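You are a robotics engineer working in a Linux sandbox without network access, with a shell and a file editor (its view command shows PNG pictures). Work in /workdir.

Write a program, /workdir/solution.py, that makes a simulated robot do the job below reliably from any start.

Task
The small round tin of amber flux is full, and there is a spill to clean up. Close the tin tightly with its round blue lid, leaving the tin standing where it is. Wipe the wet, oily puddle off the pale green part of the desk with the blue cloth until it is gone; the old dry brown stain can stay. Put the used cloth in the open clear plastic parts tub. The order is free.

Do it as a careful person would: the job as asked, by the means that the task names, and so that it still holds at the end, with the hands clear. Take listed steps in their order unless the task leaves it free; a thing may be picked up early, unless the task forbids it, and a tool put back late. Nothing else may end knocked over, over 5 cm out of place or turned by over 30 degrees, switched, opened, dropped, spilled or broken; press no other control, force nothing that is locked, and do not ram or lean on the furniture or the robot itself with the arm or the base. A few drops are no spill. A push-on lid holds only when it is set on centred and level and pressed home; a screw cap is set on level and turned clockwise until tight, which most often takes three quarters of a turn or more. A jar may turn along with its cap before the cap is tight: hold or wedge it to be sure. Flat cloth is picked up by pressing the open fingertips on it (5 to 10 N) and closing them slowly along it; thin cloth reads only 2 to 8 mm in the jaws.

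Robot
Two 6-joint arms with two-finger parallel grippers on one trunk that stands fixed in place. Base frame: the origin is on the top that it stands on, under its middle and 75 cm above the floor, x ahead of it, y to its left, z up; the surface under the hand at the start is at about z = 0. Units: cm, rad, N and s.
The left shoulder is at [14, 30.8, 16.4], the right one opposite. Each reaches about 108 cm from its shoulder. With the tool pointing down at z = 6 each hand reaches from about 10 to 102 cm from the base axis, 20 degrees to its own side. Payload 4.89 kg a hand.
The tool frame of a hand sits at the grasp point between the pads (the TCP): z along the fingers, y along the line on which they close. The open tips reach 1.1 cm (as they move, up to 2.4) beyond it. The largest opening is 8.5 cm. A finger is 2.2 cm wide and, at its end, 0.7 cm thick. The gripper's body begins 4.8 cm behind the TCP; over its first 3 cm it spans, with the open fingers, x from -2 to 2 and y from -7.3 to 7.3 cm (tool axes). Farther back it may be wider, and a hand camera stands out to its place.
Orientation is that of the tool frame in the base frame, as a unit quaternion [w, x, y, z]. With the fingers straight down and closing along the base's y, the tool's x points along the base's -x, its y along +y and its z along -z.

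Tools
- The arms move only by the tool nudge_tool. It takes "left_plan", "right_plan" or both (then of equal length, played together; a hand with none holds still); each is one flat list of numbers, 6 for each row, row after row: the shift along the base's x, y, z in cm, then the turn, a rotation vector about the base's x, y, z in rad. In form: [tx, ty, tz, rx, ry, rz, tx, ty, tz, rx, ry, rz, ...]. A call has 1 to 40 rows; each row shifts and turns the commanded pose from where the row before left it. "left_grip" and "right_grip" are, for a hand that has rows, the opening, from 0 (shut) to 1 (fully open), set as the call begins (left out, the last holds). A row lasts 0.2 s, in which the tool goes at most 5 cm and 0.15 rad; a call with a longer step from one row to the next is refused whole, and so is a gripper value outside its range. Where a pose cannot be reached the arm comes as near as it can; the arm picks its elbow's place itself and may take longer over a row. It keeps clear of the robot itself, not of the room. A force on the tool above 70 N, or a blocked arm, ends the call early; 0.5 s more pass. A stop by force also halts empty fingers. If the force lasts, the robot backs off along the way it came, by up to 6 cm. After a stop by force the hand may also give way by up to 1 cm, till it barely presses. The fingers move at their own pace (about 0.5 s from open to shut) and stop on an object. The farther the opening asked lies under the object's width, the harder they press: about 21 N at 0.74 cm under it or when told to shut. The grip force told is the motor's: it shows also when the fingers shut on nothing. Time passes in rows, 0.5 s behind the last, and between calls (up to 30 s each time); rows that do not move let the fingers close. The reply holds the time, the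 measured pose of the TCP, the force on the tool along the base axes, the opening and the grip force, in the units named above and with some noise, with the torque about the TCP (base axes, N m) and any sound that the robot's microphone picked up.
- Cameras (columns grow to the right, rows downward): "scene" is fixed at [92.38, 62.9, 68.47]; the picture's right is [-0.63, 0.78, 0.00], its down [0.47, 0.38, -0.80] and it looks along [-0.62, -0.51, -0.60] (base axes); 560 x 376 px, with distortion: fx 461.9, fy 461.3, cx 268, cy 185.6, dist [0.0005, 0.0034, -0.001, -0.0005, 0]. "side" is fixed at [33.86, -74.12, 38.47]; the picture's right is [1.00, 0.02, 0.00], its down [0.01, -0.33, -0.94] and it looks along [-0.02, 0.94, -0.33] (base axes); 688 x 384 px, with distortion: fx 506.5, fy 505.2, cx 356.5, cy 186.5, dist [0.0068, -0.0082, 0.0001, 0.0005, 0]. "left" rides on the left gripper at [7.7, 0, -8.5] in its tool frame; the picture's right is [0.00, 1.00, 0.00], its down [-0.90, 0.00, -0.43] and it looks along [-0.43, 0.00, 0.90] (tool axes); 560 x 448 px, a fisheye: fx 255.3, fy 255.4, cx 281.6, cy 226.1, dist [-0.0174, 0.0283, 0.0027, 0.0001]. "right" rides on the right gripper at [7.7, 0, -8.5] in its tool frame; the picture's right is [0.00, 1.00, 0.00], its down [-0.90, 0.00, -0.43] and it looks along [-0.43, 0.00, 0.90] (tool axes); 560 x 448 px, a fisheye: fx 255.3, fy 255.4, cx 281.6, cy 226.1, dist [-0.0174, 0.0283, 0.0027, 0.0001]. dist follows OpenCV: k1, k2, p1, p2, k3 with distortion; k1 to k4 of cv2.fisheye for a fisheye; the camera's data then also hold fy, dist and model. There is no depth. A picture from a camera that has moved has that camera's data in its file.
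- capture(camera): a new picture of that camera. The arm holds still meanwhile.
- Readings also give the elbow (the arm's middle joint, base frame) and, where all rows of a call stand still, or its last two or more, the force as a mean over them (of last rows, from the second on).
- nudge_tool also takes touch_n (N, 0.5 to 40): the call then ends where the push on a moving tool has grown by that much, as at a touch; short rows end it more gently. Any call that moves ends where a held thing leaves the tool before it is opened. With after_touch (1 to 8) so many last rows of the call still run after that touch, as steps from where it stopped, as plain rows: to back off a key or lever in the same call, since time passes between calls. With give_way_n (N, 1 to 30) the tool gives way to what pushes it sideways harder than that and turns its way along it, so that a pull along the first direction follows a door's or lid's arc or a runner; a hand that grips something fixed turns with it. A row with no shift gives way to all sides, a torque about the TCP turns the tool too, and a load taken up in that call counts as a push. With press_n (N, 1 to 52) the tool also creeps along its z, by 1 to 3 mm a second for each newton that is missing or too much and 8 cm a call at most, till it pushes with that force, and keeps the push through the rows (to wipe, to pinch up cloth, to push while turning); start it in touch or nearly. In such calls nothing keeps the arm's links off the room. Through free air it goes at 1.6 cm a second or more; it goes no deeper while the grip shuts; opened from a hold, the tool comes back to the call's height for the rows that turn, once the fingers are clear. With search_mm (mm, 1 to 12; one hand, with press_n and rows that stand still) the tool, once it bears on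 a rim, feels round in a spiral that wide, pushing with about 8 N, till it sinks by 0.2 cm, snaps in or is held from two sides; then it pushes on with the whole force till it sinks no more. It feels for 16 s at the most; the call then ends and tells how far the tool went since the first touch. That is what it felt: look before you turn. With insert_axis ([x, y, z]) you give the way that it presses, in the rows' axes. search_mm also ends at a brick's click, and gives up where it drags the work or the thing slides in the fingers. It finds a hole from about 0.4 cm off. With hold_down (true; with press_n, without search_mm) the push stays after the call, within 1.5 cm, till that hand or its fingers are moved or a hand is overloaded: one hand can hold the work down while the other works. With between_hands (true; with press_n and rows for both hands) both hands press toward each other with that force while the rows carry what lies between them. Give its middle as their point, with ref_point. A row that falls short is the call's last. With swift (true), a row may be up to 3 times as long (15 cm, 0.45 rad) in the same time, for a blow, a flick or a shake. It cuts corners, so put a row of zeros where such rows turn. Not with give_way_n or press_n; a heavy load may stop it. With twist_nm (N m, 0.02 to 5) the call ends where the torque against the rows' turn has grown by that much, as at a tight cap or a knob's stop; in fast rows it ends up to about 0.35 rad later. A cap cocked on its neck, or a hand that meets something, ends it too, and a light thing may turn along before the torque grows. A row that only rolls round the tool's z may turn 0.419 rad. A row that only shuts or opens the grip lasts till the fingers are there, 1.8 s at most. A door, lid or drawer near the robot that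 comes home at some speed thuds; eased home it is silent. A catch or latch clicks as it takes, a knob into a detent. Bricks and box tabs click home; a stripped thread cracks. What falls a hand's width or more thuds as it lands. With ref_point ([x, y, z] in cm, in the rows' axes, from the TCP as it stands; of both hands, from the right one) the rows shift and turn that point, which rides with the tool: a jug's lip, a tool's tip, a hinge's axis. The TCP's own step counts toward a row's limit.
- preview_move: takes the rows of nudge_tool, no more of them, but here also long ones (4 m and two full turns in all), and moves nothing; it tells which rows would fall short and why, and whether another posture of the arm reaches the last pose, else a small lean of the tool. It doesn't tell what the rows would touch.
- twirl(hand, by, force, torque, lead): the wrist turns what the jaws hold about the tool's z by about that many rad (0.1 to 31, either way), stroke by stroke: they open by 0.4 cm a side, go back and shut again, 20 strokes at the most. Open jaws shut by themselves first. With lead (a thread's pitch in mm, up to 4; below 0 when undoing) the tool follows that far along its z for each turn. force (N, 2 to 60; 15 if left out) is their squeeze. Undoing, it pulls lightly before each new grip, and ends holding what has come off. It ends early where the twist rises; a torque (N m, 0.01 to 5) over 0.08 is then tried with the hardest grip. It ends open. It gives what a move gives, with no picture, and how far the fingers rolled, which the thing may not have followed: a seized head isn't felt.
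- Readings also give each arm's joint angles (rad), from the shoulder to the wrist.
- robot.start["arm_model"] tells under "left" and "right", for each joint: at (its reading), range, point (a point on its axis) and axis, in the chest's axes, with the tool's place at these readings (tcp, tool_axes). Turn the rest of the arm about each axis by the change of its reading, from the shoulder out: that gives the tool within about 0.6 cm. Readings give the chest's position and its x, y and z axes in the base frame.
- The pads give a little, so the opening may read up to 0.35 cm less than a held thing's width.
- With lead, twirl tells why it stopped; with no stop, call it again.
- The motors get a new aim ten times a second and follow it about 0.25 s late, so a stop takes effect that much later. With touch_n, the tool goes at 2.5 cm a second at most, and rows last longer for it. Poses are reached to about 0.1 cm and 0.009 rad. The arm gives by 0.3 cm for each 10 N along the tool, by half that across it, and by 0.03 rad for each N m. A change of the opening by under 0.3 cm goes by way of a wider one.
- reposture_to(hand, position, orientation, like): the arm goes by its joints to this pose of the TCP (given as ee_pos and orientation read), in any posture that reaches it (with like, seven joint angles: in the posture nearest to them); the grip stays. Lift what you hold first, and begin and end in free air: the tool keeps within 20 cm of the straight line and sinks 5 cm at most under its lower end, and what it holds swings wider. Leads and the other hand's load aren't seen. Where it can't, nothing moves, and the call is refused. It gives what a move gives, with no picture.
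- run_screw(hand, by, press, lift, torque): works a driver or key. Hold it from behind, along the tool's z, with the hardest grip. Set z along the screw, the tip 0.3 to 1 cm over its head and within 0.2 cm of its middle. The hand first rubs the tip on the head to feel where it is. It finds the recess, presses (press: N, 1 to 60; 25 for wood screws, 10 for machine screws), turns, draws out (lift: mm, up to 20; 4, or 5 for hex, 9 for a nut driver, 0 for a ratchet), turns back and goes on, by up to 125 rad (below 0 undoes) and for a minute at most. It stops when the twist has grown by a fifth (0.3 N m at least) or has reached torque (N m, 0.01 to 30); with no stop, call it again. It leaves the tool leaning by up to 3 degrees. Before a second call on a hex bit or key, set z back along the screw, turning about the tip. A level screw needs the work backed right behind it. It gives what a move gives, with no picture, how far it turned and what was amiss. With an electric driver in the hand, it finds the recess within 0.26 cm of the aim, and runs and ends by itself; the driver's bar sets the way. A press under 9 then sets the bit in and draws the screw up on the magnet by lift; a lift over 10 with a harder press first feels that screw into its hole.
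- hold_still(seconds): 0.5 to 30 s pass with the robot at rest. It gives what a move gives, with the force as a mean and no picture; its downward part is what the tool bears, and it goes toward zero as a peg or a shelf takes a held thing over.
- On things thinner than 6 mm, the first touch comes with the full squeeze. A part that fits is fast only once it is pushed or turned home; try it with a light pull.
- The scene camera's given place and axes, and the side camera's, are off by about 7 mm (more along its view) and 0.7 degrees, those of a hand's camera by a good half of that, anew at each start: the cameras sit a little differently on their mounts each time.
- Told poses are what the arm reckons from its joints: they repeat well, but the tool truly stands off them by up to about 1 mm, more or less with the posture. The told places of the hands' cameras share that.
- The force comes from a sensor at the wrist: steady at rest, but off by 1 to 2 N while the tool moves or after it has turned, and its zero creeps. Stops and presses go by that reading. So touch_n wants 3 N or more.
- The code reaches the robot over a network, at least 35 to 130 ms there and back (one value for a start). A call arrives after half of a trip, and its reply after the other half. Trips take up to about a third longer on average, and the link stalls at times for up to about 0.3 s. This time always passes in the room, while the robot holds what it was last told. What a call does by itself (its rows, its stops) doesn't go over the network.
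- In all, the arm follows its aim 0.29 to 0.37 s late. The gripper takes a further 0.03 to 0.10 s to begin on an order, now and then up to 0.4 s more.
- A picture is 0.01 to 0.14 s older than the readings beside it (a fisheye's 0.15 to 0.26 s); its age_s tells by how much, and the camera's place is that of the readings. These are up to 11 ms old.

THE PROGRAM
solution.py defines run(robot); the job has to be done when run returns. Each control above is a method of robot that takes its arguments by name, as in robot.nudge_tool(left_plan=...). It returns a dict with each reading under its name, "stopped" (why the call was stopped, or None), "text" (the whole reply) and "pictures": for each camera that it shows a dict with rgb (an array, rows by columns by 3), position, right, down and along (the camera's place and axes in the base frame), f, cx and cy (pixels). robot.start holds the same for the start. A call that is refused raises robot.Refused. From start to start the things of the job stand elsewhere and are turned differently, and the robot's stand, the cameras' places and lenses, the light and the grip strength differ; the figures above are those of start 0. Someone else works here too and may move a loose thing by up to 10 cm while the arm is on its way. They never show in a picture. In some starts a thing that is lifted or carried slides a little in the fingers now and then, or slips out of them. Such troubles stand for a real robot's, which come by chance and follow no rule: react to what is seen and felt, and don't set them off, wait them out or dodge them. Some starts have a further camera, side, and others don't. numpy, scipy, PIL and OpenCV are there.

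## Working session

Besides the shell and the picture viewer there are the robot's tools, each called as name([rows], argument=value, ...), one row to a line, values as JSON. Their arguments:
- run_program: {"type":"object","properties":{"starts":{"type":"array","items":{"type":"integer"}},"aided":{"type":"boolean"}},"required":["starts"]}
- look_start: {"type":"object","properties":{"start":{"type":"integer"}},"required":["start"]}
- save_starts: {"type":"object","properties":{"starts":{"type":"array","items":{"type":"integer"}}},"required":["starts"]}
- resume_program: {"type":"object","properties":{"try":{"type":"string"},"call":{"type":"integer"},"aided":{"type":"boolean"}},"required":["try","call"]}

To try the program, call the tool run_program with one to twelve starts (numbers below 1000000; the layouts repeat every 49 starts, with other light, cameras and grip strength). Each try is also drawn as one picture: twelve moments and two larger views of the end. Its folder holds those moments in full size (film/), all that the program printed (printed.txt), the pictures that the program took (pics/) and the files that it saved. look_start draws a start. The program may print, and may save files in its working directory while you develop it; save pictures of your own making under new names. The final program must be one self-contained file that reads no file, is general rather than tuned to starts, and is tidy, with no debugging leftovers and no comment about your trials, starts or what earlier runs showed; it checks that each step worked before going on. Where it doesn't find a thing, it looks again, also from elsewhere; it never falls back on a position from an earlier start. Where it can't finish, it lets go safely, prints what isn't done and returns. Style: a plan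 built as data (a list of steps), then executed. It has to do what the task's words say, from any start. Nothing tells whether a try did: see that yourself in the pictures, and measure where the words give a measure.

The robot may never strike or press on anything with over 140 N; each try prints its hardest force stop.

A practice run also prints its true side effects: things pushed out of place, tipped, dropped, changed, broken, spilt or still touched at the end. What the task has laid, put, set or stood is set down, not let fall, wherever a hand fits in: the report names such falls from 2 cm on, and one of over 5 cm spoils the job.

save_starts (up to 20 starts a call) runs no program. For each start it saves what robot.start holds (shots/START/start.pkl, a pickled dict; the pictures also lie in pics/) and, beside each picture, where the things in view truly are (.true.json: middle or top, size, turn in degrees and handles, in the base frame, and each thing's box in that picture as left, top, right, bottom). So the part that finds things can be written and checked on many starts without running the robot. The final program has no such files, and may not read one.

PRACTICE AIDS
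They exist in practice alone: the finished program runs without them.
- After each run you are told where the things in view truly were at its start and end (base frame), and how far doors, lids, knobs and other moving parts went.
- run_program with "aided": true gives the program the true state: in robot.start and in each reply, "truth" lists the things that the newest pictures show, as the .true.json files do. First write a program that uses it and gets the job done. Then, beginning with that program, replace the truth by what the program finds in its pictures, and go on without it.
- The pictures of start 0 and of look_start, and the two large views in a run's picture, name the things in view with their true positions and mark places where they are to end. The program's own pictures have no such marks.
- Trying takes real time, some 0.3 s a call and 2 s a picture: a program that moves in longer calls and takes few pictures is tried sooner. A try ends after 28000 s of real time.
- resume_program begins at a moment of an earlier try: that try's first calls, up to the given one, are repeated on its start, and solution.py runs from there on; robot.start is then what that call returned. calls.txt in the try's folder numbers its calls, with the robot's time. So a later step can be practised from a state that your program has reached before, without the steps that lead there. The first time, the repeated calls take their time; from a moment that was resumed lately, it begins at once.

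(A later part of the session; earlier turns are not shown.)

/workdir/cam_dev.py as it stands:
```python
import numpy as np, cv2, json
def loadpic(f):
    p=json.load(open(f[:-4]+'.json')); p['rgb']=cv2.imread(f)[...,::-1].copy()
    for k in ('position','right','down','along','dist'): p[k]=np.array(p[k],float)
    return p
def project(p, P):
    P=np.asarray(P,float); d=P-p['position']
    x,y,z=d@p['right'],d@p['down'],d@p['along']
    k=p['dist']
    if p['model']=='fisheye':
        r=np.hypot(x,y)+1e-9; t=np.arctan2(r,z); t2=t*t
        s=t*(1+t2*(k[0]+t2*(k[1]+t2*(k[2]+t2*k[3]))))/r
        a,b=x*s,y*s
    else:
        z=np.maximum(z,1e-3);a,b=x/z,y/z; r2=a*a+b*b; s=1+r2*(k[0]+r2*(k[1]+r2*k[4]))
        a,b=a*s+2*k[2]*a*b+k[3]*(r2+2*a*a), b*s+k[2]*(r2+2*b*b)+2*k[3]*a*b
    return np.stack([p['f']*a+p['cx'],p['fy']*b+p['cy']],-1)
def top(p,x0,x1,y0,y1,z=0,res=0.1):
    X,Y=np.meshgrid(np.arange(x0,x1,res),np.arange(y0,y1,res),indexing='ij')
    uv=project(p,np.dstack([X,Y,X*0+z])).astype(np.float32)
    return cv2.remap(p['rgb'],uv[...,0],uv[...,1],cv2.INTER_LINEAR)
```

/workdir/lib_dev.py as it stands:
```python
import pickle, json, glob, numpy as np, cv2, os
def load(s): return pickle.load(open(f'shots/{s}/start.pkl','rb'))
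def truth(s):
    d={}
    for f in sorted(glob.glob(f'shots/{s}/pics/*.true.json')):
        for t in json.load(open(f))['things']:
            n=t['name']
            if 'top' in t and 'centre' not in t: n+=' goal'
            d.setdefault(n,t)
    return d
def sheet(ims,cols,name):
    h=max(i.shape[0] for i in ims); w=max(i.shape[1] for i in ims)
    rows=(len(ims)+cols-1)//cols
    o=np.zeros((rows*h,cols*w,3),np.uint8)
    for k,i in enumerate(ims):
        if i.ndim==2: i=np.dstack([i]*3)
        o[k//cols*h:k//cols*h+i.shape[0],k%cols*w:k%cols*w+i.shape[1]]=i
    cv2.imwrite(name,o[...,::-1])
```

run_program(starts=[0,2,12,21,4,26], aided=true)

```text
start 0: the program ran to its end; ended at 108 s after 65 calls; force stops 0; side effects: none; picture: runs/011_start0/film.png
truly, at the start (base frame, cm): flux tin middle [31.1, 9.6, 0.9], turned -104.0 degrees; microfibre cloth middle [45.7, 45.2, 0.3], its own corners [[56.8, 35.2, 0.3], [56.0, 55.6, 0.3], [35.4, 54.8, 0.3], [36.2, 34.4, 0.4]], 100% lying open; clear parts tub top [41.8, -13.9, 1.6], turned 125.0 degrees; black pen middle [45.7, 4.0, 0.8], turned 55.0 degrees; white power bank middle [52.9, 6.5, 1.3], turned 34.0 degrees; pink plastic hook middle [41.4, -3.8, 0.7], turned -120.0 degrees; black plastic cap middle [56.7, -3.7, 0.9], turned 45.0 degrees; spare slide switch middle [47.8, -10.2, 2.0], turned 33.0 degrees; precision screwdriver middle [50.8, -9.4, 0.9], turned 61.0 degrees; soldering iron button middle [30.4, -1.8, 4.4], slid to -0.0 (shut 0.0, open 0.1); flux tin lid middle [45.0, 15.0, 0.3], turned 90.0 degrees; pink pull tab middle [40.3, -9.8, 1.8], turned -144.0 degrees; clear parts tub middle [41.9, -13.8, 4.1], turned 125.0 degrees; cordless soldering iron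 middle [30.4, 0.0, 3.4], turned 90.0 degrees; patterned trimmer body middle [41.6, -14.1, 2.7], turned -169.0 degrees; soldering iron stand middle [30.4, -2.8, 2.0], turned 90.0 degrees
truly, at the end (base frame, cm): flux tin middle [31.1, 9.6, 0.9], turned -104.0 degrees; microfibre cloth middle [45.7, 45.2, 0.3], its own corners [[56.8, 35.2, 0.3], [56.0, 55.6, 0.3], [35.4, 54.8, 0.3], [36.2, 34.4, 0.4]], 100% lying open; clear parts tub top [41.8, -13.9, 1.6], turned 125.0 degrees; flux tin lid middle [31.1, 9.6, 1.7], turned 0.0 degrees; brass wool pot middle [23.4, 3.2, 1.6], turned 90.0 degrees; soldering iron button middle [30.4, -1.8, 4.4], slid to -0.0 (shut 0.0, open 0.1); battery cell middle [20.5, 12.0, 0.9], turned 180.0 degrees; cordless soldering iron middle [30.4, 0.0, 3.4], turned 90.0 degrees; soldering iron stand middle [30.4, -2.8, 2.0], turned 90.0 degrees; battery cell middle [20.5, 16.2, 0.9], turned 180.0 degrees; spare cell tray middle [20.5, 16.0, 0.5], turned 90.0 degrees; battery cell middle [20.5, 20.4, 0.9], turned 180.0 degrees; black pen middle [45.7, 4.0, 0.8], turned 55.0 degrees; pink plastic hook middle [41.4, -3.8, 0.7], turned -120.0 degrees; cell charger middle [27.0, 29.0, 1.9], turned -90.0 degrees; flux brush middle [16.8, -5.3, 0.4], turned -92.0 degrees
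truly, parts that move: soldering iron button slides from 0 (shut) to 1 (open) mm: -0 at the start, -0 to -0 on the way, -0 at the end; vise wing screw turns from 5160 (shut) to -2160 (open) degrees: -0 at the start, -0 to -0 on the way, -0 at the end; circuit board spring contact slides from -1 (shut) to 2 (open) mm: -0.3 at the start, -0.3 to -0.3 on the way, -0.3 at the end; vise jaw slides from -9 (shut) to 22 (open) mm: -0 at the start, -0 to -0 on the way, -0 at the end; curved tweezers leg turns from 0 (shut) to 3 (open) degrees: -0 at the start, -0 to -0 on the way, -0 at the end; cell charger spring contact slides from -1 (shut) to 2 (open) mm: -0.6 at the start, -0.6 to -0.6 on the way, -0.6 at the end; charger button slides from 0 (shut) to 1 (open) mm: -0 at the start, -0 to -0 on the way, -0 at the end; power bank button slides from 0 (shut) to 1 (open) mm: -0 at the start, -0 to -0 on the way, -0 at the end
done: close the tin

start 2: the program ran to its end; ended at 124 s after 71 calls; force stops 0; side effects: none; picture: runs/011_start2/film.png
truly, at the start (base frame, cm): flux tin middle [31.9, 10.4, 0.9], turned 133.0 degrees; microfibre cloth middle [45.7, 45.2, 0.3], its own corners [[56.8, 35.2, 0.3], [56.0, 55.6, 0.3], [35.4, 54.8, 0.3], [36.2, 34.4, 0.4]], 100% lying open; clear parts tub top [41.8, -13.9, 1.6], turned 125.0 degrees; black pen middle [45.7, 4.0, 0.8], turned 55.0 degrees; white power bank middle [52.9, 6.5, 1.3], turned 34.0 degrees; pink plastic hook middle [41.4, -3.8, 0.7], turned -120.0 degrees; spare slide switch middle [47.8, -10.2, 2.0], turned 33.0 degrees; black plastic cap middle [56.7, -3.7, 0.9], turned 45.0 degrees; precision screwdriver middle [50.8, -9.4, 0.9], turned 61.0 degrees; pink pull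 tab middle [40.3, -9.8, 1.8], turned -144.0 degrees; soldering iron button middle [30.4, -1.8, 4.4], slid to -0.0 (shut 0.0, open 0.1); clear parts tub middle [41.9, -13.8, 4.1], turned 125.0 degrees; cordless soldering iron middle [30.4, 0.0, 3.4], turned 90.0 degrees; patterned trimmer body middle [41.6, -14.1, 2.7], turned -169.0 degrees; flux tin lid middle [45.0, 15.0, 0.3], turned 90.0 degrees; soldering iron stand middle [30.4, -2.8, 2.0], turned 90.0 degrees
truly, at the end (base frame, cm): flux tin middle [31.9, 10.3, 0.9], turned 133.0 degrees; microfibre cloth middle [45.7, 45.2, 0.3], its own corners [[56.8, 35.2, 0.3], [56.0, 55.6, 0.3], [35.4, 54.8, 0.3], [36.2, 34.4, 0.4]], 100% lying open; clear parts tub top [41.8, -13.9, 1.6], turned 125.0 degrees; flux tin lid middle [31.9, 10.3, 1.6], turned 16.0 degrees; soldering iron button middle [30.4, -1.8, 4.4], slid to -0.0 (shut 0.0, open 0.1); brass wool pot middle [23.4, 3.2, 1.6], turned 90.0 degrees; battery cell middle [20.5, 12.0, 0.9], turned 180.0 degrees; cordless soldering iron middle [30.4, 0.0, 3.4], turned 90.0 degrees; battery cell middle [20.5, 16.2, 0.9], turned 180.0 degrees; spare cell tray middle [20.5, 16.0, 0.5], turned 90.0 degrees; soldering iron stand middle [30.4, -2.8, 2.0], turned 90.0 degrees; battery cell middle [20.5, 20.4, 0.9], turned 180.0 degrees; black pen middle [45.7, 4.0, 0.8], turned 55.0 degrees; pink plastic hook middle [41.4, -3.8, 0.7], turned -120.0 degrees; cell charger middle [27.0, 29.0, 1.9], turned -90.0 degrees; white power bank middle [52.9, 6.5, 1.3], turned 34.0 degrees
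truly, parts that move: soldering iron button slides from 0 (shut) to 1 (open) mm: -0 at the start, -0 to -0 on the way, -0 at the end; vise wing screw turns from 5160 (shut) to -2160 (open) degrees: -0 at the start, -0 to -0 on the way, -0 at the end; vise jaw slides from -9 (shut) to 22 (open) mm: -0 at the start, -0 to -0 on the way, -0 at the end; brass motor cam turns from 0 (shut) to 360 (open) degrees: -0 at the start, -0 to -0 on the way, -0 at the end; curved tweezers leg turns from 0 (shut) to 3 (open) degrees: -0 at the start, -0 to -0 on the way, -0 at the end; trimmer power button slides from 0 (shut) to 1 (open) mm: -0 at the start, -0 to -0 on the way, -0 at the end; cell charger spring contact slides from -1 (shut) to 2 (open) mm: -0.6 at the start, -0.6 to -0.6 on the way, -0.6 at the end; charger button slides from 0 (shut) to 1 (open) mm: -0 at the start, -0 to -0 on the way, -0 at the end
done: close the tin

start 12: the program ran to its end; ended at 15 s after 27 calls; force stops 0; side effects: none; picture: runs/011_start12/film.png
truly, at the start (base frame, cm): flux tin middle [18.6, 21.0, 0.9], turned 83.0 degrees; microfibre cloth middle [45.7, 40.2, 0.3], its own corners [[56.8, 30.2, 0.3], [56.0, 50.6, 0.3], [35.4, 49.8, 0.3], [36.2, 29.4, 0.4]], 100% lying open; clear parts tub top [41.8, -18.9, 1.6], turned 125.0 degrees; black pen middle [45.7, -1.0, 0.8], turned 55.0 degrees; white power bank middle [52.9, 1.5, 1.3], turned 34.0 degrees; soldering iron button middle [30.4, -6.8, 4.4], slid to -0.0 (shut 0.0, open 0.1); pink plastic hook middle [41.4, -8.8, 0.7], turned -120.0 degrees; flux tin lid middle [45.0, 10.0, 0.3], turned 90.0 degrees; black plastic cap middle [56.7, -8.7, 0.9], turned 45.0 degrees; spare slide switch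 middle [47.8, -15.2, 2.0], turned 33.0 degrees; cordless soldering iron middle [30.4, -5.0, 3.4], turned 90.0 degrees; precision screwdriver middle [50.8, -14.4, 0.9], turned 61.0 degrees; pink pull tab middle [40.3, -14.8, 1.8], turned -144.0 degrees; clear parts tub middle [41.9, -18.8, 4.1], turned 125.0 degrees; patterned trimmer body middle [41.6, -19.1, 2.7], turned -169.0 degrees; cell charger plug middle [22.5, 47.7, 5.6], turned 0.0 degrees
truly, at the end (base frame, cm): flux tin middle [18.6, 21.0, 0.9], turned 83.0 degrees; microfibre cloth middle [45.7, 40.2, 0.3], its own corners [[56.8, 30.2, 0.3], [56.0, 50.6, 0.3], [35.4, 49.8, 0.3], [36.2, 29.4, 0.4]], 100% lying open; clear parts tub top [41.8, -18.9, 1.6], turned 125.0 degrees; charger button middle [25.8, 27.0, 2.5], slid to -0.0 (shut 0.0, open 0.1); cell charger middle [27.0, 24.0, 1.9], turned -90.0 degrees; battery cell middle [20.5, 15.4, 0.9], turned 180.0 degrees; battery cell middle [20.5, 11.2, 0.9], turned 180.0 degrees; spare cell tray middle [20.5, 11.0, 0.5], turned 90.0 degrees; battery cell middle [20.5, 7.0, 0.9], turned 180.0 degrees; cell charger cord middle [23.4, 38.5, 0.7]; brass wool pot middle [23.4, -1.8, 1.6], turned 90.0 degrees; cell charger plug middle [22.5, 47.7, 5.6], turned 0.0 degrees; flux tin lid middle [45.0, 10.0, 0.3], turned 90.0 degrees; soldering iron button middle [30.4, -6.8, 4.4], slid to -0.0 (shut 0.0, open 0.1); cordless soldering iron middle [30.4, -5.0, 3.4], turned 90.0 degrees; soldering iron stand middle [30.4, -7.8, 2.0], turned 90.0 degrees
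truly, parts that move: soldering iron button slides from 0 (shut) to 1 (open) mm: -0 at the start, -0 to -0 on the way, -0 at the end; charger button slides from 0 (shut) to 1 (open) mm: -0 at the start, -0 to -0 on the way, -0 at the end; cell charger spring contact slides from -1 (shut) to 2 (open) mm: -0.6 at the start, -0.6 to -0.6 on the way, -0.6 at the end
find_lid: the right hand did not arrive: out of reach
free_lid: 1.0023529411764704 is not a number from 0 to 1
find_tin: the right hand did not arrive: out of reach
free_lid: 1.0023529411764704 is not a number from 0 to 1
find_tin: the right hand did not arrive: out of reach
free_lid: 1.0023529411764704 is not a number from 0 to 1
find_tin: the right hand did not arrive: out of reach
free_lid: 1.0023529411764704 is not a number from 0 to 1
NOT DONE: close the tin

start 21: the program ran to its end; ended at 613 s after 497 calls; force stops 0; side effects: none; picture: runs/011_start21/film.png
truly, at the start (base frame, cm): flux tin middle [35.2, 22.9, 0.9], turned 4.0 degrees; microfibre cloth middle [45.7, 40.2, 0.3], its own corners [[56.8, 30.2, 0.3], [56.0, 50.6, 0.3], [35.4, 49.8, 0.3], [36.2, 29.4, 0.4]], 100% lying open; clear parts tub top [41.8, -18.9, 1.6], turned 125.0 degrees; white power bank middle [52.9, 1.5, 1.3], turned 34.0 degrees; black pen middle [45.7, -1.0, 0.8], turned 55.0 degrees; flux tin lid middle [45.0, 10.0, 0.3], turned 90.0 degrees; pink plastic hook middle [41.4, -8.8, 0.7], turned -120.0 degrees; soldering iron button middle [30.4, -6.8, 4.4], slid to -0.0 (shut 0.0, open 0.1); black plastic cap middle [56.7, -8.7, 0.9], turned 45.0 degrees; spare slide switch middle [47.8, -15.2, 2.0], turned 33.0 degrees; cordless soldering iron middle [30.4, -5.0, 3.4], turned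 90.0 degrees; precision screwdriver middle [50.8, -14.4, 0.9], turned 61.0 degrees; pink pull tab middle [40.3, -14.8, 1.8], turned -144.0 degrees; clear parts tub middle [41.9, -18.8, 4.1], turned 125.0 degrees; soldering iron stand middle [30.4, -7.8, 2.0], turned 90.0 degrees; patterned trimmer body middle [41.6, -19.1, 2.7], turned -169.0 degrees
truly, at the end (base frame, cm): flux tin middle [35.1, 23.0, 0.9], turned 4.0 degrees; microfibre cloth middle [45.7, 40.2, 0.3], its own corners [[56.8, 30.2, 0.3], [56.0, 50.6, 0.3], [35.4, 49.8, 0.3], [36.2, 29.4, 0.4]], 100% lying open; clear parts tub top [41.8, -18.9, 1.6], turned 125.0 degrees; flux tin lid middle [35.3, 22.7, 1.9], turned 89.0 degrees; cell charger spring contact middle [28.7, 26.2, 3.0], slid to -0.06 (shut -0.1, open 0.2); cell charger middle [27.0, 24.0, 1.9], turned -90.0 degrees; charger button middle [25.8, 27.0, 2.5], slid to -0.0 (shut 0.0, open 0.1); cell charger cord middle [23.4, 38.5, 0.7]; battery cell middle [20.5, 15.4, 0.9], turned 180.0 degrees; battery cell middle [20.5, 11.2, 0.9], turned 180.0 degrees; spare cell tray middle [20.5, 11.0, 0.5], turned 90.0 degrees; cell charger plug middle [22.5, 47.7, 5.6], turned 0.0 degrees; battery cell middle [20.5, 7.0, 0.9], turned 180.0 degrees; battery cell middle [55.8, -31.9, 1.1], turned 101.0 degrees; black pen middle [45.7, -1.0, 0.8], turned 55.0 degrees; circuit board middle [56.2, -32.2, 1.1], turned 101.0 degrees
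truly, parts that move: soldering iron button slides from 0 (shut) to 1 (open) mm: -0 at the start, -0 to -0 on the way, -0 at the end; vise wing screw turns from 5160 (shut) to -2160 (open) degrees: -0 at the start, -0 to -0 on the way, -0 at the end; curved tweezers leg turns from 0 (shut) to 3 (open) degrees: -0 at the start, -0 to -0 on the way, -0 at the end; vise jaw slides from -9 (shut) to 22 (open) mm: -0 at the start, -0 to -0 on the way, -0 at the end; trimmer power button slides from 0 (shut) to 1 (open) mm: -0 at the start, -0 to -0 on the way, -0 at the end; cell charger spring contact slides from -1 (shut) to 2 (open) mm: -0.6 at the start, -0.6 to -0.6 on the way, -0.6 at the end; charger button slides from 0 (shut) to 1 (open) mm: -0 at the start, -0 to -0 on the way, -0 at the end; slide switch knob slides from 0 (shut) to 3 (open) mm: -0 at the start, -0 to -0 on the way, -0 at the end
check_tin: the lid is not home on the tin
free_lid: no clear way to the lid was found
find_tin: the tin was not found
free_lid: the lid has moved
find_tin: the tin was not found
free_lid: the lid has moved
find_tin: the tin was not found
free_lid: no clear way to the lid was found
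NOT DONE: close the tin

start 4: the program ran to its end; ended at 16 s after 13 calls; force stops 0; side effects: none; picture: runs/011_start4/film.png
truly, at the start (base frame, cm): flux tin middle [19.9, 27.2, 0.9], turned 77.0 degrees; microfibre cloth middle [50.7, 45.2, 0.3], its own corners [[61.8, 35.2, 0.3], [61.0, 55.6, 0.3], [40.4, 54.8, 0.3], [41.2, 34.4, 0.4]], 100% lying open; clear parts tub top [46.8, -13.9, 1.6], turned 125.0 degrees; soldering iron button middle [35.4, -1.8, 4.4], slid to -0.0 (shut 0.0, open 0.1); black pen middle [50.7, 4.0, 0.8], turned 55.0 degrees; cordless soldering iron middle [35.4, 0.0, 3.4], turned 90.0 degrees; pink plastic hook middle [46.4, -3.8, 0.7], turned -120.0 degrees; white power bank middle [57.9, 6.5, 1.3], turned 34.0 degrees; flux tin lid middle [50.0, 15.0, 0.3], turned 90.0 degrees; pink pull tab middle [45.3, -9.8, 1.8], turned -144.0 degrees; soldering iron stand middle [35.4, -2.8, 2.0], turned 90.0 degrees; spare slide switch middle [52.8, -10.2, 2.0], turned 33.0 degrees; clear parts tub middle [46.9, -13.8, 4.1], turned 125.0 degrees; precision screwdriver middle [55.8, -9.4, 0.9], turned 61.0 degrees; patterned trimmer body middle [46.6, -14.1, 2.7], turned -169.0 degrees; black plastic cap middle [61.7, -3.7, 0.9], turned 45.0 degrees
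truly, at the end (base frame, cm): flux tin middle [19.9, 27.2, 0.9], turned 77.0 degrees; microfibre cloth middle [50.7, 45.2, 0.3], its own corners [[61.8, 35.2, 0.3], [61.0, 55.6, 0.3], [40.4, 54.8, 0.3], [41.2, 34.4, 0.4]], 100% lying open; clear parts tub top [46.8, -13.9, 1.6], turned 125.0 degrees; charger button middle [30.8, 32.0, 2.5], slid to -0.0 (shut 0.0, open 0.1); battery cell middle [25.5, 20.4, 0.9], turned 180.0 degrees; cell charger spring contact middle [33.7, 31.2, 3.0], slid to -0.06 (shut -0.1, open 0.2); cell charger middle [32.0, 29.0, 1.9], turned -90.0 degrees; battery cell middle [25.5, 16.2, 0.9], turned 180.0 degrees; spare cell tray middle [25.5, 16.0, 0.5], turned 90.0 degrees; battery cell middle [25.5, 12.0, 0.9], turned 180.0 degrees; cell charger cord middle [28.4, 43.5, 0.7]; cell charger plug middle [27.5, 52.7, 5.6], turned 0.0 degrees; brass wool pot middle [28.4, 3.2, 1.6], turned 90.0 degrees; soldering iron button middle [35.4, -1.8, 4.4], slid to -0.0 (shut 0.0, open 0.1); flux tin lid middle [50.0, 15.0, 0.3], turned 90.0 degrees; cordless soldering iron middle [35.4, 0.0, 3.4], turned 90.0 degrees
truly, parts that move: soldering iron button slides from 0 (shut) to 1 (open) mm: -0 at the start, -0 to -0 on the way, -0 at the end; charger button slides from 0 (shut) to 1 (open) mm: -0 at the start, -0 to -0 on the way, -0 at the end; cell charger spring contact slides from -1 (shut) to 2 (open) mm: -0.6 at the start, -0.6 to -0.6 on the way, -0.6 at the end
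find_lid: the right hand did not arrive: out of reach
free_lid: 1.0035294117647058 is not a number from 0 to 1
find_tin: the left hand did not arrive: out of reach
free_lid: 1.0035294117647058 is not a number from 0 to 1
find_tin: the left hand did not arrive: out of reach
free_lid: 1.0035294117647058 is not a number from 0 to 1
find_tin: the left hand did not arrive: out of reach
free_lid: 1.0035294117647058 is not a number from 0 to 1
NOT DONE: close the tin

start 26: the program ran to its end; ended at 108 s after 65 calls; force stops 0; side effects: none; picture: runs/011_start26/film.png
truly, at the start (base frame, cm): flux tin middle [19.9, 4.6, 0.9], turned 104.0 degrees; microfibre cloth middle [50.7, 45.2, 0.3], its own corners [[61.8, 35.2, 0.3], [61.0, 55.6, 0.3], [40.4, 54.8, 0.3], [41.2, 34.4, 0.4]], 100% lying open; clear parts tub top [46.8, -13.9, 1.6], turned 125.0 degrees; spare slide switch middle [52.8, -10.2, 2.0], turned 33.0 degrees; precision screwdriver middle [55.8, -9.4, 0.9], turned 61.0 degrees; black plastic cap middle [61.7, -3.7, 0.9], turned 45.0 degrees; clear parts tub middle [46.9, -13.8, 4.1], turned 125.0 degrees; pink pull tab middle [45.3, -9.8, 1.8], turned -144.0 degrees; black pen middle [50.7, 4.0, 0.8], turned 55.0 degrees; white power bank middle [57.9, 6.5, 1.3], turned 34.0 degrees; pink plastic hook middle [46.4, -3.8, 0.7], turned -120.0 degrees; patterned trimmer body middle [46.6, -14.1, 2.7], turned -169.0 degrees; cell charger plug middle [27.5, 52.7, 5.6], turned 0.0 degrees; trimmer cover middle [59.4, -17.6, 1.0], turned 57.0 degrees; trimmer power button middle [57.9, -20.1, 1.0], slid to -0.0 (shut 0.0, open 0.1); soldering iron button middle [35.4, -1.8, 4.4], slid to -0.0 (shut 0.0, open 0.1)
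truly, at the end (base frame, cm): flux tin middle [20.0, 4.5, 0.9], turned 103.0 degrees; microfibre cloth middle [50.7, 45.2, 0.3], its own corners [[61.8, 35.2, 0.3], [61.0, 55.6, 0.3], [40.4, 54.8, 0.3], [41.2, 34.4, 0.4]], 100% lying open; clear parts tub top [46.8, -13.9, 1.6], turned 125.0 degrees; flux tin lid middle [20.0, 4.5, 1.7], turned 71.0 degrees; brass wool pot middle [28.4, 3.2, 1.6], turned 90.0 degrees; battery cell middle [25.5, 12.0, 0.9], turned 180.0 degrees; flux brush middle [21.8, -5.3, 0.4], turned -92.0 degrees; battery cell middle [25.5, 16.2, 0.9], turned 180.0 degrees; spare cell tray middle [25.5, 16.0, 0.5], turned 90.0 degrees; soldering iron button middle [35.4, -1.8, 4.4], slid to -0.0 (shut 0.0, open 0.1); cordless soldering iron middle [35.4, 0.0, 3.4], turned 90.0 degrees; battery cell middle [25.5, 20.4, 0.9], turned 180.0 degrees; soldering iron stand middle [35.4, -2.8, 2.0], turned 90.0 degrees; computer mouse middle [28.5, -15.0, 2.2], turned 174.0 degrees; stubby screwdriver middle [21.8, -21.0, 1.7], turned 95.0 degrees; vise wing screw middle [51.5, -36.5, 4.2], turned to -0.0 degrees (shut 5160.0, open -2160.0)
truly, parts that move: trimmer power button slides from 0 (shut) to 1 (open) mm: -0 at the start, -0 to -0 on the way, -0 at the end; soldering iron button slides from 0 (shut) to 1 (open) mm: -0 at the start, -0 to -0 on the way, -0 at the end; vise wing screw turns from 5160 (shut) to -2160 (open) degrees: -0 at the start, -0 to -0 on the way, -0 at the end; vise jaw slides from -9 (shut) to 22 (open) mm: -0 at the start, -0 to -0 on the way, -0 at the end; brass motor cam turns from 0 (shut) to 360 (open) degrees: -0 at the start, -0 to -0 on the way, -0 at the end; cell charger spring contact slides from -1 (shut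) to 2 (open) mm: -0.6 at the start, -0.6 to -0.6 on the way, -0.6 at the end; curved tweezers leg turns from 0 (shut) to 3 (open) degrees: -0 at the start, -0 to -0 on the way, -0 at the end; slide switch knob slides from 0 (shut) to 3 (open) mm: -0 at the start, -0 to -0 on the way, -0 at the end
done: close the tin
```

```bash
cd /workdir && grep -v "microfibre\|parts tub\|soldering" runs/011_start21/log.txt | sed -n '/== study_tin/,/FAILED/p' | head -90 | cut -c1-170; echo; grep -v "TRUE" runs/011_start12/log.txt | head -14 | cut -c1-250; echo;  grep -v "TRUE" runs/011_start4/log.txt | head -14 | cut -c1-250
```

```text
== study_tin
8 13.8 l 4 {'left_grip': 0.78} [44.97, 10.05, 19.98] F [0.0, 0.2, -0.4] w 6.66 0.0  
10 17.4 l 14  [35.28, 22.45, 11.07] F [1.3, -0.8, -2.3] w 6.66 0.1  
11 capture left pic 3
    calibrate (array([ 0.  , -0.03,  0.17]), [[35.48, 22.78, 1.66]], 0.005)
13 21.8 l 18  [35.57, 22.89, 10.94] F [-1.0, 0.7, 1.1] w 6.66 0.1  
14 capture left pic 4
    calibrate (array([ 0.25, -0.15,  0.16]), [[35.18, 22.87, 1.66]], 0.004)
16 25.1 l 12  [35.13, 22.92, 11.0] F [1.0, 0.3, 0.0] w 6.66 0.0  
17 capture left pic 5
    calibrate (array([ 0.25, -0.14,  0.08]), [[35.17, 22.87, 1.66]], 0.02)
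    approaches [(0, 0.0), (-15, 0.0), (15, 0.0), (0, 3.0), (-30, 0.0)]
21 27.8 l 8  [37.88, 22.81, 7.5] F [0.2, -0.4, 0.1] w 6.66 0.0  
22 capture left pic 6
    calibrate (array([ 0.21, -0.18,  0.01]), [[35.17, 22.87, 1.66]], 0.021)
23 30.3 l 9  [31.75, 22.92, 7.49] F [0.3, -0.2, -0.5] w 6.66 0.0  
24 capture left pic 7
    calibrate (array([ 0.19, -0.18,  0.05]), [[35.17, 22.88, 1.66]], 0.023)
== study_lid
25 31.9 l 4 {'left_grip': 0.78} [31.75, 22.92, 7.49] F [0.7, -0.3, -0.6] w 6.66 0.0  
27 35.5 l 14  [45.08, 9.59, 11.01] F [1.3, -0.7, -2.0] w 6.66 0.1  
28 capture left pic 8
    calibrate (array([ 0.19, -0.18,  0.05]), [[35.17, 22.88, 1.66], [44.99, 9.98, 0.7]], 0.023)
30 39.9 l 18  [45.02, 9.91, 11.02] F [-1.0, 1.1, 1.1] w 6.66 0.0  
31 capture left pic 9
    calibrate (array([ 0.19, -0.18,  0.05]), [[35.17, 22.88, 1.67], [44.98, 9.99, 0.69]], 0.023)
33 43.2 l 12  [44.95, 10.03, 11.01] F [0.1, 0.0, -0.4] w 6.66 0.1  
34 capture left pic 10
    calibrate (array([ 0.19, -0.18,  0.04]), [[35.17, 22.88, 1.67], [44.98, 10.0, 0.69]], 0.023)
    approaches [(0, 0.0), (-15, 0.0), (15, 0.0), (-30, 0.0), (30, 0.0)]
38 46.0 l 8  [47.77, 10.02, 7.5] F [0.2, 0.4, -0.5] w 6.66 0.0  
39 capture left pic 11
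    calibrate (array([ 0.16, -0.19,  0.04]), [[35.17, 22.88, 1.67], [44.98, 10.0, 0.69]], 0.022)
40 48.6 l 9  [41.43, 9.96, 7.54] F [0.4, 0.1, -0.3] w 6.66 0.1  
41 capture left pic 12
    calibrate (array([ 0.16, -0.16, -0.04]), [[35.16, 22.88, 1.7], [44.98, 10.0, 0.67]], 0.027)
== grip_lid
42 50.9 l 7 {'left_grip': 0.78} [44.97, 10.0, 4.03] F [0.2, 0.3, 0.3] w 6.66 0.0  
43 capture left pic 13
44 53.8 l 12 {'touch_n': 4} [44.95, 9.97, 1.67] F [0.2, -0.5, 0.6] w 6.66 0.5 stopped in row 11 (left hand): the force on the tool changed by as muc 
45 55.8 l 7  [45.04, 9.96, 2.06] F [-0.1, -0.1, 0.0] w 6.66 0.1  
46 57.6 l 4 {'left_grip': 0.0} [45.04, 9.96, 2.06] F [0.1, 0.1, -0.2] w 5.12 30.7  
      TRUE flux tin lid [45.0, 9.9, 0.4] 1
47 capture left pic 14
    label_in_hand ([-0.021, -0.013, 1.392], np.float64(2.218))
== aim_lid
48 60.7 l 12  [45.02, 9.98, 7.51] F [-0.1, 0.0, 0.1] w 5.12 30.7  
      TRUE flux tin lid [45.0, 10.0, 5.8] 1
49 63.8 l 12  [37.93, 22.85, 7.53] F [0.1, -0.6, -0.6] w 5.12 30.3  
      TRUE flux tin lid [37.9, 22.8, 5.8] 1
50 capture left pic 15
    label_in_hand ([0.012, -0.005, 1.392], np.float64(2.219))
== set_lid
51 65.9 l 7  [35.19, 22.95, 7.41] F [0.0, -1.0, 0.0] w 5.12 30.6  
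      TRUE flux tin lid [35.1, 22.9, 5.7] 1
52 68.8 l 11 {'touch_n': 4} [35.19, 22.89, 4.23] F [0.0, 0.8, 0.0] w 5.12 31.0  
      TRUE flux tin lid [35.1, 22.9, 2.5] 1
53 70.9 l 7  [35.19, 22.88, 4.23] F [0.1, 0.3, -0.5] w 5.12 30.6  
54 73.2 l 13 {'touch_n': 4} [35.22, 22.87, 3.72] F [0.4, 0.2, 0.9] w 5.12 30.9 stopped in row 9 (left hand): the force on the tool changed by as much 
      TRUE flux tin lid [35.2, 22.8, 2.0] 1
55 75.3 l 7  [35.14, 22.88, 4.22] F [0.2, 0.2, 0.0] w 5.12 30.9  
      TRUE flux tin [35.1, 22.9, 0.9] 0
      TRUE flux tin lid [35.1, 22.9, 2.5] 1
56 77.4 l 12 {'touch_n': 4} [35.11, 22.88, 3.76] F [0.0, -0.2, 0.4] w 5.12 31.5 stopped in row 8 (left hand): the force on the tool changed by as much 
      TRUE flux tin lid [35.0, 22.9, 2.1] 1
57 79.4 l 7  [35.13, 22.99, 4.16] F [-0.1, -0.4, 0.2] w 5.12 31.3  
      TRUE flux tin lid [35.1, 23.0, 2.5] 1
58 81.9 l 12 {'touch_n': 4} [35.22, 22.87, 3.71] F [0.5, -0.5, 0.4] w 5.12 31.1 stopped in row 10 (left hand): the force on the tool changed by as muc 
      TRUE flux tin [35.2, 22.9, 0.9] 0
      TRUE flux tin lid [35.2, 22.9, 2.0] 1
59 83.9 l 7  [35.12, 23.01, 4.16] F [0.3, 0.7, -0.5] w 5.12 30.3  
      TRUE flux tin [35.0, 23.0, 0.9] 0
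      TRUE flux tin lid [35.1, 23.0, 2.5] 1
60 86.4 l 12 {'touch_n': 4} [35.13, 22.91, 3.72] F [0.6, -0.5, 0.9] w 5.12 30.4 stopped in row 10 (left hand): the force on the tool changed by as muc 
      TRUE flux tin lid [35.1, 22.9, 2.0] 1
61 89.1 l 10 {'press_n': 16} [35.22, 22.89, 3.64] F [-1.8, -0.8, 17.4] w 5.12 30.3  
      TRUE flux tin [35.0, 23.0, 0.8] 0
      TRUE flux tin lid [35.2, 22.9, 1.9] 3
62 91.6 l 4 {'left_grip': 0.78} [35.22, 22.89, 3.69] F [-0.1, -0.4, 0.5] w 6.59 0.1  
      TRUE flux tin [35.0, 23.0, 0.9] 0
      TRUE flux tin lid [35.2, 22.9, 1.9] 9
63 94.3 l 10  [35.16, 22.91, 5.51] F [-0.1, -0.1, 0.3] w 6.59 0.1  
== press_lid
64 95.9 l 4 {'left_grip': 0.3} [35.16, 22.91, 5.51] F [0.0, -0.2, -0.3] w 2.59 0.1  
65 98.1 l 12 {'touch_n': 4} [35.15, 22.91, 4.72] F [-0.1, -0.1, 0.3] w 2.59 0.1 stopped in row 8 (left hand): the force on the tool changed by as much 
      TRUE flux tin lid [35.2, 22.9, 2.0] 0
66 100.8 l 10 {'press_n': 28} [35.24, 22.92, 4.64] F [-2.2, 2.3, 26.1] w 2.4 5.2  
      TRUE flux tin [35.1, 23.0, 0.8] 0
      TRUE flux tin lid [35.3, 22.8, 2.0] 1
67 102.5 l 10  [35.1, 22.89, 5.19] F [-0.2, 0.0, 0.4] w 2.56 0.0 stopped in row 6 (left hand): the held thing left the tool; the comman 

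== find_tin
1 3.6 l 14  [34.85, 77.8, 29.9] F [-0.2, 0.3, 0.9] w 8.52 0.1  
3 7.4 r 15  [22.29, 20.22, 19.93] F [-0.1, -0.2, 0.6] w 8.52 0.1  
4 capture right pic 1
== find_lid
5 9.0 r 26  [22.3, 20.23, 24.16] F [0.4, 0.1, -0.2] w 8.52 0.1  ['right hand out of reach, approached as far as the arm can: row 3 (row 3: the arm would meet the other arm; short by 1.9 cm and 0.0 rad)']
!! FAILED
== free_lid
!! FAILED
== find_tin
6 preview right hand would fall short: row 3, 4 (row 3: the arm would meet the other arm; short by 5.4 cm and 0.0 rad; no clear posture reac
7 preview right hand would fall short: row 3, 4 (row 3: the arm would meet the other arm; short by 5.3 cm and 0.663 rad; another posture of 
8 preview right hand would fall short: row 3, 4 (row 3: the arm would meet the other arm; short by 5.3 cm and 0.663 rad; another posture of 
9 preview right hand would fall short: row 3, 4 (row 3: the arm would meet the other arm; short by 5.3 cm and 0.855 rad; another posture of 

== find_tin
1 4.6 l 18  [17.8, 86.42, 30.03] F [0.0, -0.2, -0.6] w 8.53 0.0  
2 preview right hand would fall short: row 3, 4 (row 3: the arm would meet the other arm; short by 2.1 cm and 0.0 rad; no clear posture reac
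4 8.7 r 15  [20.77, 27.74, 19.95] F [-0.1, -0.4, -0.4] w 8.53 0.1  
5 capture right pic 1
== find_lid
6 10.2 r 28  [20.76, 27.73, 21.12] F [0.6, -0.2, -0.9] w 8.53 0.0  ['right hand out of reach, approached as far as the arm can: row 2 (row 2: the arm would meet the other arm; short by 1.9 cm and 0.0 rad)']
!! FAILED
== free_lid
!! FAILED
== find_tin
7 11.9 l 7  [17.9, 86.37, 30.03] F [-0.4, 0.2, -0.7] w 8.53 0.1  ['left hand out of reach, approached as far as the arm can: row 3 (row 3: the arm would meet the other arm; short by 3.0 cm and 0.0 rad)']
!! FAILED
== free_lid
```

```bash
cd /workdir && python3 -c "
from lib_dev import *
from cam_dev import *
ims=[]
for s in (12,21,3,29):
    p=load(s)['pictures']['scene']
    for k in ('position','right','down','along','dist'): p[k]=np.array(p[k],float)
    im=top(p,-120,100,0,200,-75,0.6).copy()
    im=np.clip(im.astype(float)*2,0,255).astype(np.uint8)
    for y in range(0,200,20): cv2.line(im,(int(y/.6),0),(int(y/.6),400),(255,255,0) if y==100 else (0,120,0),1)
    cv2.line(im,(0,200),(400,200),(255,255,0),1)
    ims.append(im)
sheet(ims,4,'v/wall.png')
"; for s in 0 2 26; do grep -v "microfibre\|parts tub" runs/011_start$s/log.txt | grep -A40 "== aim_lid" | cut -c1-150 | sed -n '/== set_lid/,/== press/p'; grep "approaches\|label_in" runs/011_start$s/log.txt;  grep calibrate runs/011_start$s/log.txt | tail -1; done
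```

```text
== set_lid
51 75.5 l 8  [31.11, 12.6, 7.49] F [-1.4, -2.2, -3.6] w 5.12 21.0  
      TRUE flux tin lid [31.1, 12.6, 5.8] 1
52 78.4 l 11 {'touch_n': 4} [31.11, 12.58, 4.21] F [-0.3, 0.5, -0.2] w 5.12 20.8  
      TRUE flux tin lid [31.1, 12.6, 2.4] 1
53 81.6 l 12 {'touch_n': 4} [31.09, 9.59, 4.16] F [0.3, 0.4, 0.1] w 5.12 20.8  
      TRUE flux tin lid [31.0, 9.6, 2.4] 1
54 83.7 l 7  [31.14, 9.64, 4.23] F [0.5, 0.2, 0.1] w 5.12 20.4  
      TRUE flux tin lid [31.1, 9.7, 2.5] 1
55 86.2 l 13 {'touch_n': 4} [31.16, 9.66, 3.82] F [-0.1, -0.1, 1.4] w 5.12 20.9 stopped in row 9 (left hand): the force on the tool changed by as much
      TRUE flux tin lid [31.1, 9.7, 2.1] 1
56 89.0 l 10 {'press_n': 16} [31.15, 9.57, 2.58] F [-1.5, 0.7, 8.9] w 5.08 20.0  
      TRUE flux tin [31.1, 9.6, 0.8] 0
      TRUE flux tin lid [31.1, 9.6, 1.6] 0
57 91.1 l 4 {'left_grip': 0.78} [31.14, 9.57, 2.59] F [0.0, -0.5, -0.5] w 6.68 0.1  ['heard: snap']
      TRUE flux tin [31.1, 9.6, 0.9] 0
      TRUE flux tin lid [31.1, 9.6, 1.7] 0
58 93.9 l 10  [31.15, 9.64, 4.76] F [-0.2, 0.0, -0.5] w 6.68 0.0  
== press_lid
    approaches [(-90, -3.0), (90, 3.0), (-75, -3.0), (75, 3.0), (-90, 0.0)]
    approaches [(0, 0.0), (-15, 0.0), (15, 0.0), (-30, 0.0), (30, 0.0)]
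    label_in_hand ([-0.032, -0.029, 1.409], np.float64(2.202))
    label_in_hand ([-0.009, 0.007, 1.409], np.float64(2.203))
    calibrate (array([0.06, 0.21, 0.07]), [[31.15, 9.62, 1.67], [45.08, 15.04, 0.69]], 0.025)
== set_lid
51 77.0 l 8  [31.17, 13.21, 7.52] F [-2.4, -1.3, -0.4] w 5.11 20.6  
      TRUE flux tin lid [31.2, 13.3, 5.8] 1
52 80.2 l 11 {'touch_n': 4} [31.08, 13.34, 4.15] F [-0.3, 0.7, 0.9] w 5.11 20.6  
      TRUE flux tin lid [31.1, 13.4, 2.4] 1
53 83.6 l 13 {'touch_n': 4} [32.08, 10.41, 4.1] F [-0.3, -0.1, 0.0] w 5.11 20.2  
      TRUE flux tin lid [32.0, 10.5, 2.4] 1
54 85.9 l 7  [31.88, 10.36, 4.23] F [-0.1, 0.5, -0.8] w 5.11 21.1  
      TRUE flux tin lid [31.9, 10.4, 2.5] 1
55 88.5 l 13 {'touch_n': 4} [31.89, 10.31, 3.79] F [-0.2, -0.8, 1.2] w 5.11 21.0 stopped in row 10 (left hand): the force on the tool changed by as mu
      TRUE flux tin lid [31.9, 10.4, 2.0] 1
56 90.7 l 7  [31.91, 10.5, 4.15] F [-0.3, -0.8, -0.5] w 5.11 21.2  
      TRUE flux tin lid [31.9, 10.5, 2.4] 1
57 92.8 l 12 {'touch_n': 4} [31.94, 10.46, 3.85] F [0.0, -0.6, 1.0] w 5.11 21.0 stopped in row 7 (left hand): the force on the tool changed by as much
      TRUE flux tin lid [31.9, 10.5, 2.1] 1
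58 95.1 l 7  [31.99, 10.35, 4.15] F [-0.8, -0.1, -0.6] w 5.11 20.6  
      TRUE flux tin lid [32.0, 10.4, 2.4] 1
59 97.3 l 12 {'touch_n': 4} [32.0, 10.35, 3.86] F [1.4, 0.3, 1.7] w 5.11 20.7 stopped in row 8 (left hand): the force on the tool changed by as much 
      TRUE flux tin lid [32.0, 10.4, 2.1] 1
60 99.5 l 7  [31.86, 10.41, 4.13] F [0.7, 0.3, 0.8] w 5.11 20.8  
      TRUE flux tin lid [31.8, 10.5, 2.4] 1
61 101.8 l 12 {'touch_n': 4} [31.84, 10.41, 3.74] F [-0.2, -0.4, 1.3] w 5.11 20.6 stopped in row 8 (left hand): the force on the tool changed by as mu
      TRUE flux tin lid [31.8, 10.4, 2.0] 2
62 104.7 l 10 {'press_n': 16} [31.93, 10.36, 3.16] F [-2.4, -1.2, 15.0] w 5.11 20.5  
      TRUE flux tin [31.9, 10.4, 0.8] 0
      TRUE flux tin lid [31.9, 10.4, 1.6] 3
63 107.0 l 4 {'left_grip': 0.78} [31.92, 10.36, 3.15] F [-0.2, -1.0, 0.0] w 6.65 0.1  ['heard: snap']
      TRUE flux tin [31.9, 10.4, 0.9] 0
      TRUE flux tin lid [31.9, 10.4, 1.6] 0
64 109.8 l 10  [31.86, 10.44, 5.12] F [0.0, 0.4, -0.3] w 6.65 0.0  
== press_lid
    approaches [(-75, -3.0), (90, 3.0), (-90, -3.0), (-75, 0.0), (-90, 0.0)]
    approaches [(0, 0.0), (-15, 0.0), (15, 0.0), (-30, 0.0), (30, 0.0)]
    label_in_hand ([-0.029, -0.022, 1.428], np.float64(2.189))
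    label_in_hand ([-0.067, 0.024, 1.427], np.float64(2.187))
    calibrate (array([ 0.28, -0.15, -0.29]), [[31.96, 10.35, 1.64], [45.05, 14.95, 0.72]], 0.02)
== set_lid
51 75.7 l 8  [17.2, 5.27, 7.53] F [-0.2, -0.3, -0.2] w 5.12 20.8  
      TRUE flux tin lid [17.0, 5.3, 5.7] 0
52 78.6 l 11 {'touch_n': 4} [17.17, 5.37, 4.18] F [-0.3, 0.5, 0.9] w 5.12 20.9  
      TRUE flux tin lid [17.0, 5.4, 2.4] 1
53 82.0 l 13 {'touch_n': 4} [20.16, 4.62, 4.14] F [0.1, 0.1, -0.6] w 5.12 20.8  
      TRUE flux tin lid [20.0, 4.7, 2.3] 0
54 84.2 l 7  [20.2, 4.59, 4.23] F [0.4, -0.2, -1.4] w 5.12 20.7  
      TRUE flux tin lid [20.0, 4.6, 2.4] 1
55 86.3 l 12 {'touch_n': 4} [20.12, 4.57, 3.87] F [0.5, -0.8, 0.3] w 5.12 20.2 stopped in row 7 (left hand): the force on the tool changed by as much 
      TRUE flux tin lid [19.9, 4.6, 2.0] 0
56 89.1 l 10 {'press_n': 16} [20.16, 4.54, 2.84] F [-0.3, -0.2, 10.2] w 5.08 20.9  
      TRUE flux tin [19.9, 4.6, 0.8] 0
      TRUE flux tin lid [19.9, 4.6, 1.6] 0
57 91.3 l 4 {'left_grip': 0.78} [20.16, 4.53, 2.86] F [0.3, 0.1, 0.9] w 6.67 0.1  ['heard: snap']
      TRUE flux tin [19.9, 4.6, 0.9] 0
      TRUE flux tin lid [19.9, 4.6, 1.7] 0
58 94.1 l 10  [20.03, 4.6, 4.93] F [0.2, 0.1, 0.2] w 6.67 0.1  
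== press_lid
    approaches [(-15, -3.0), (-30, -3.0), (0, -3.0), (-15, 0.0), (15, -3.0)]
    approaches [(0, 0.0), (-15, 0.0), (15, 0.0), (-30, 0.0), (30, 0.0)]
    label_in_hand ([0.074, 0.007, 1.455], np.float64(2.211))
    label_in_hand ([0.1, 0.011, 1.455], np.float64(2.205))
    calibrate (array([ 0.2 , -0.01, -0.14]), [[20.01, 4.6, 1.64], [50.12, 15.03, 0.72]], 0.021)
```

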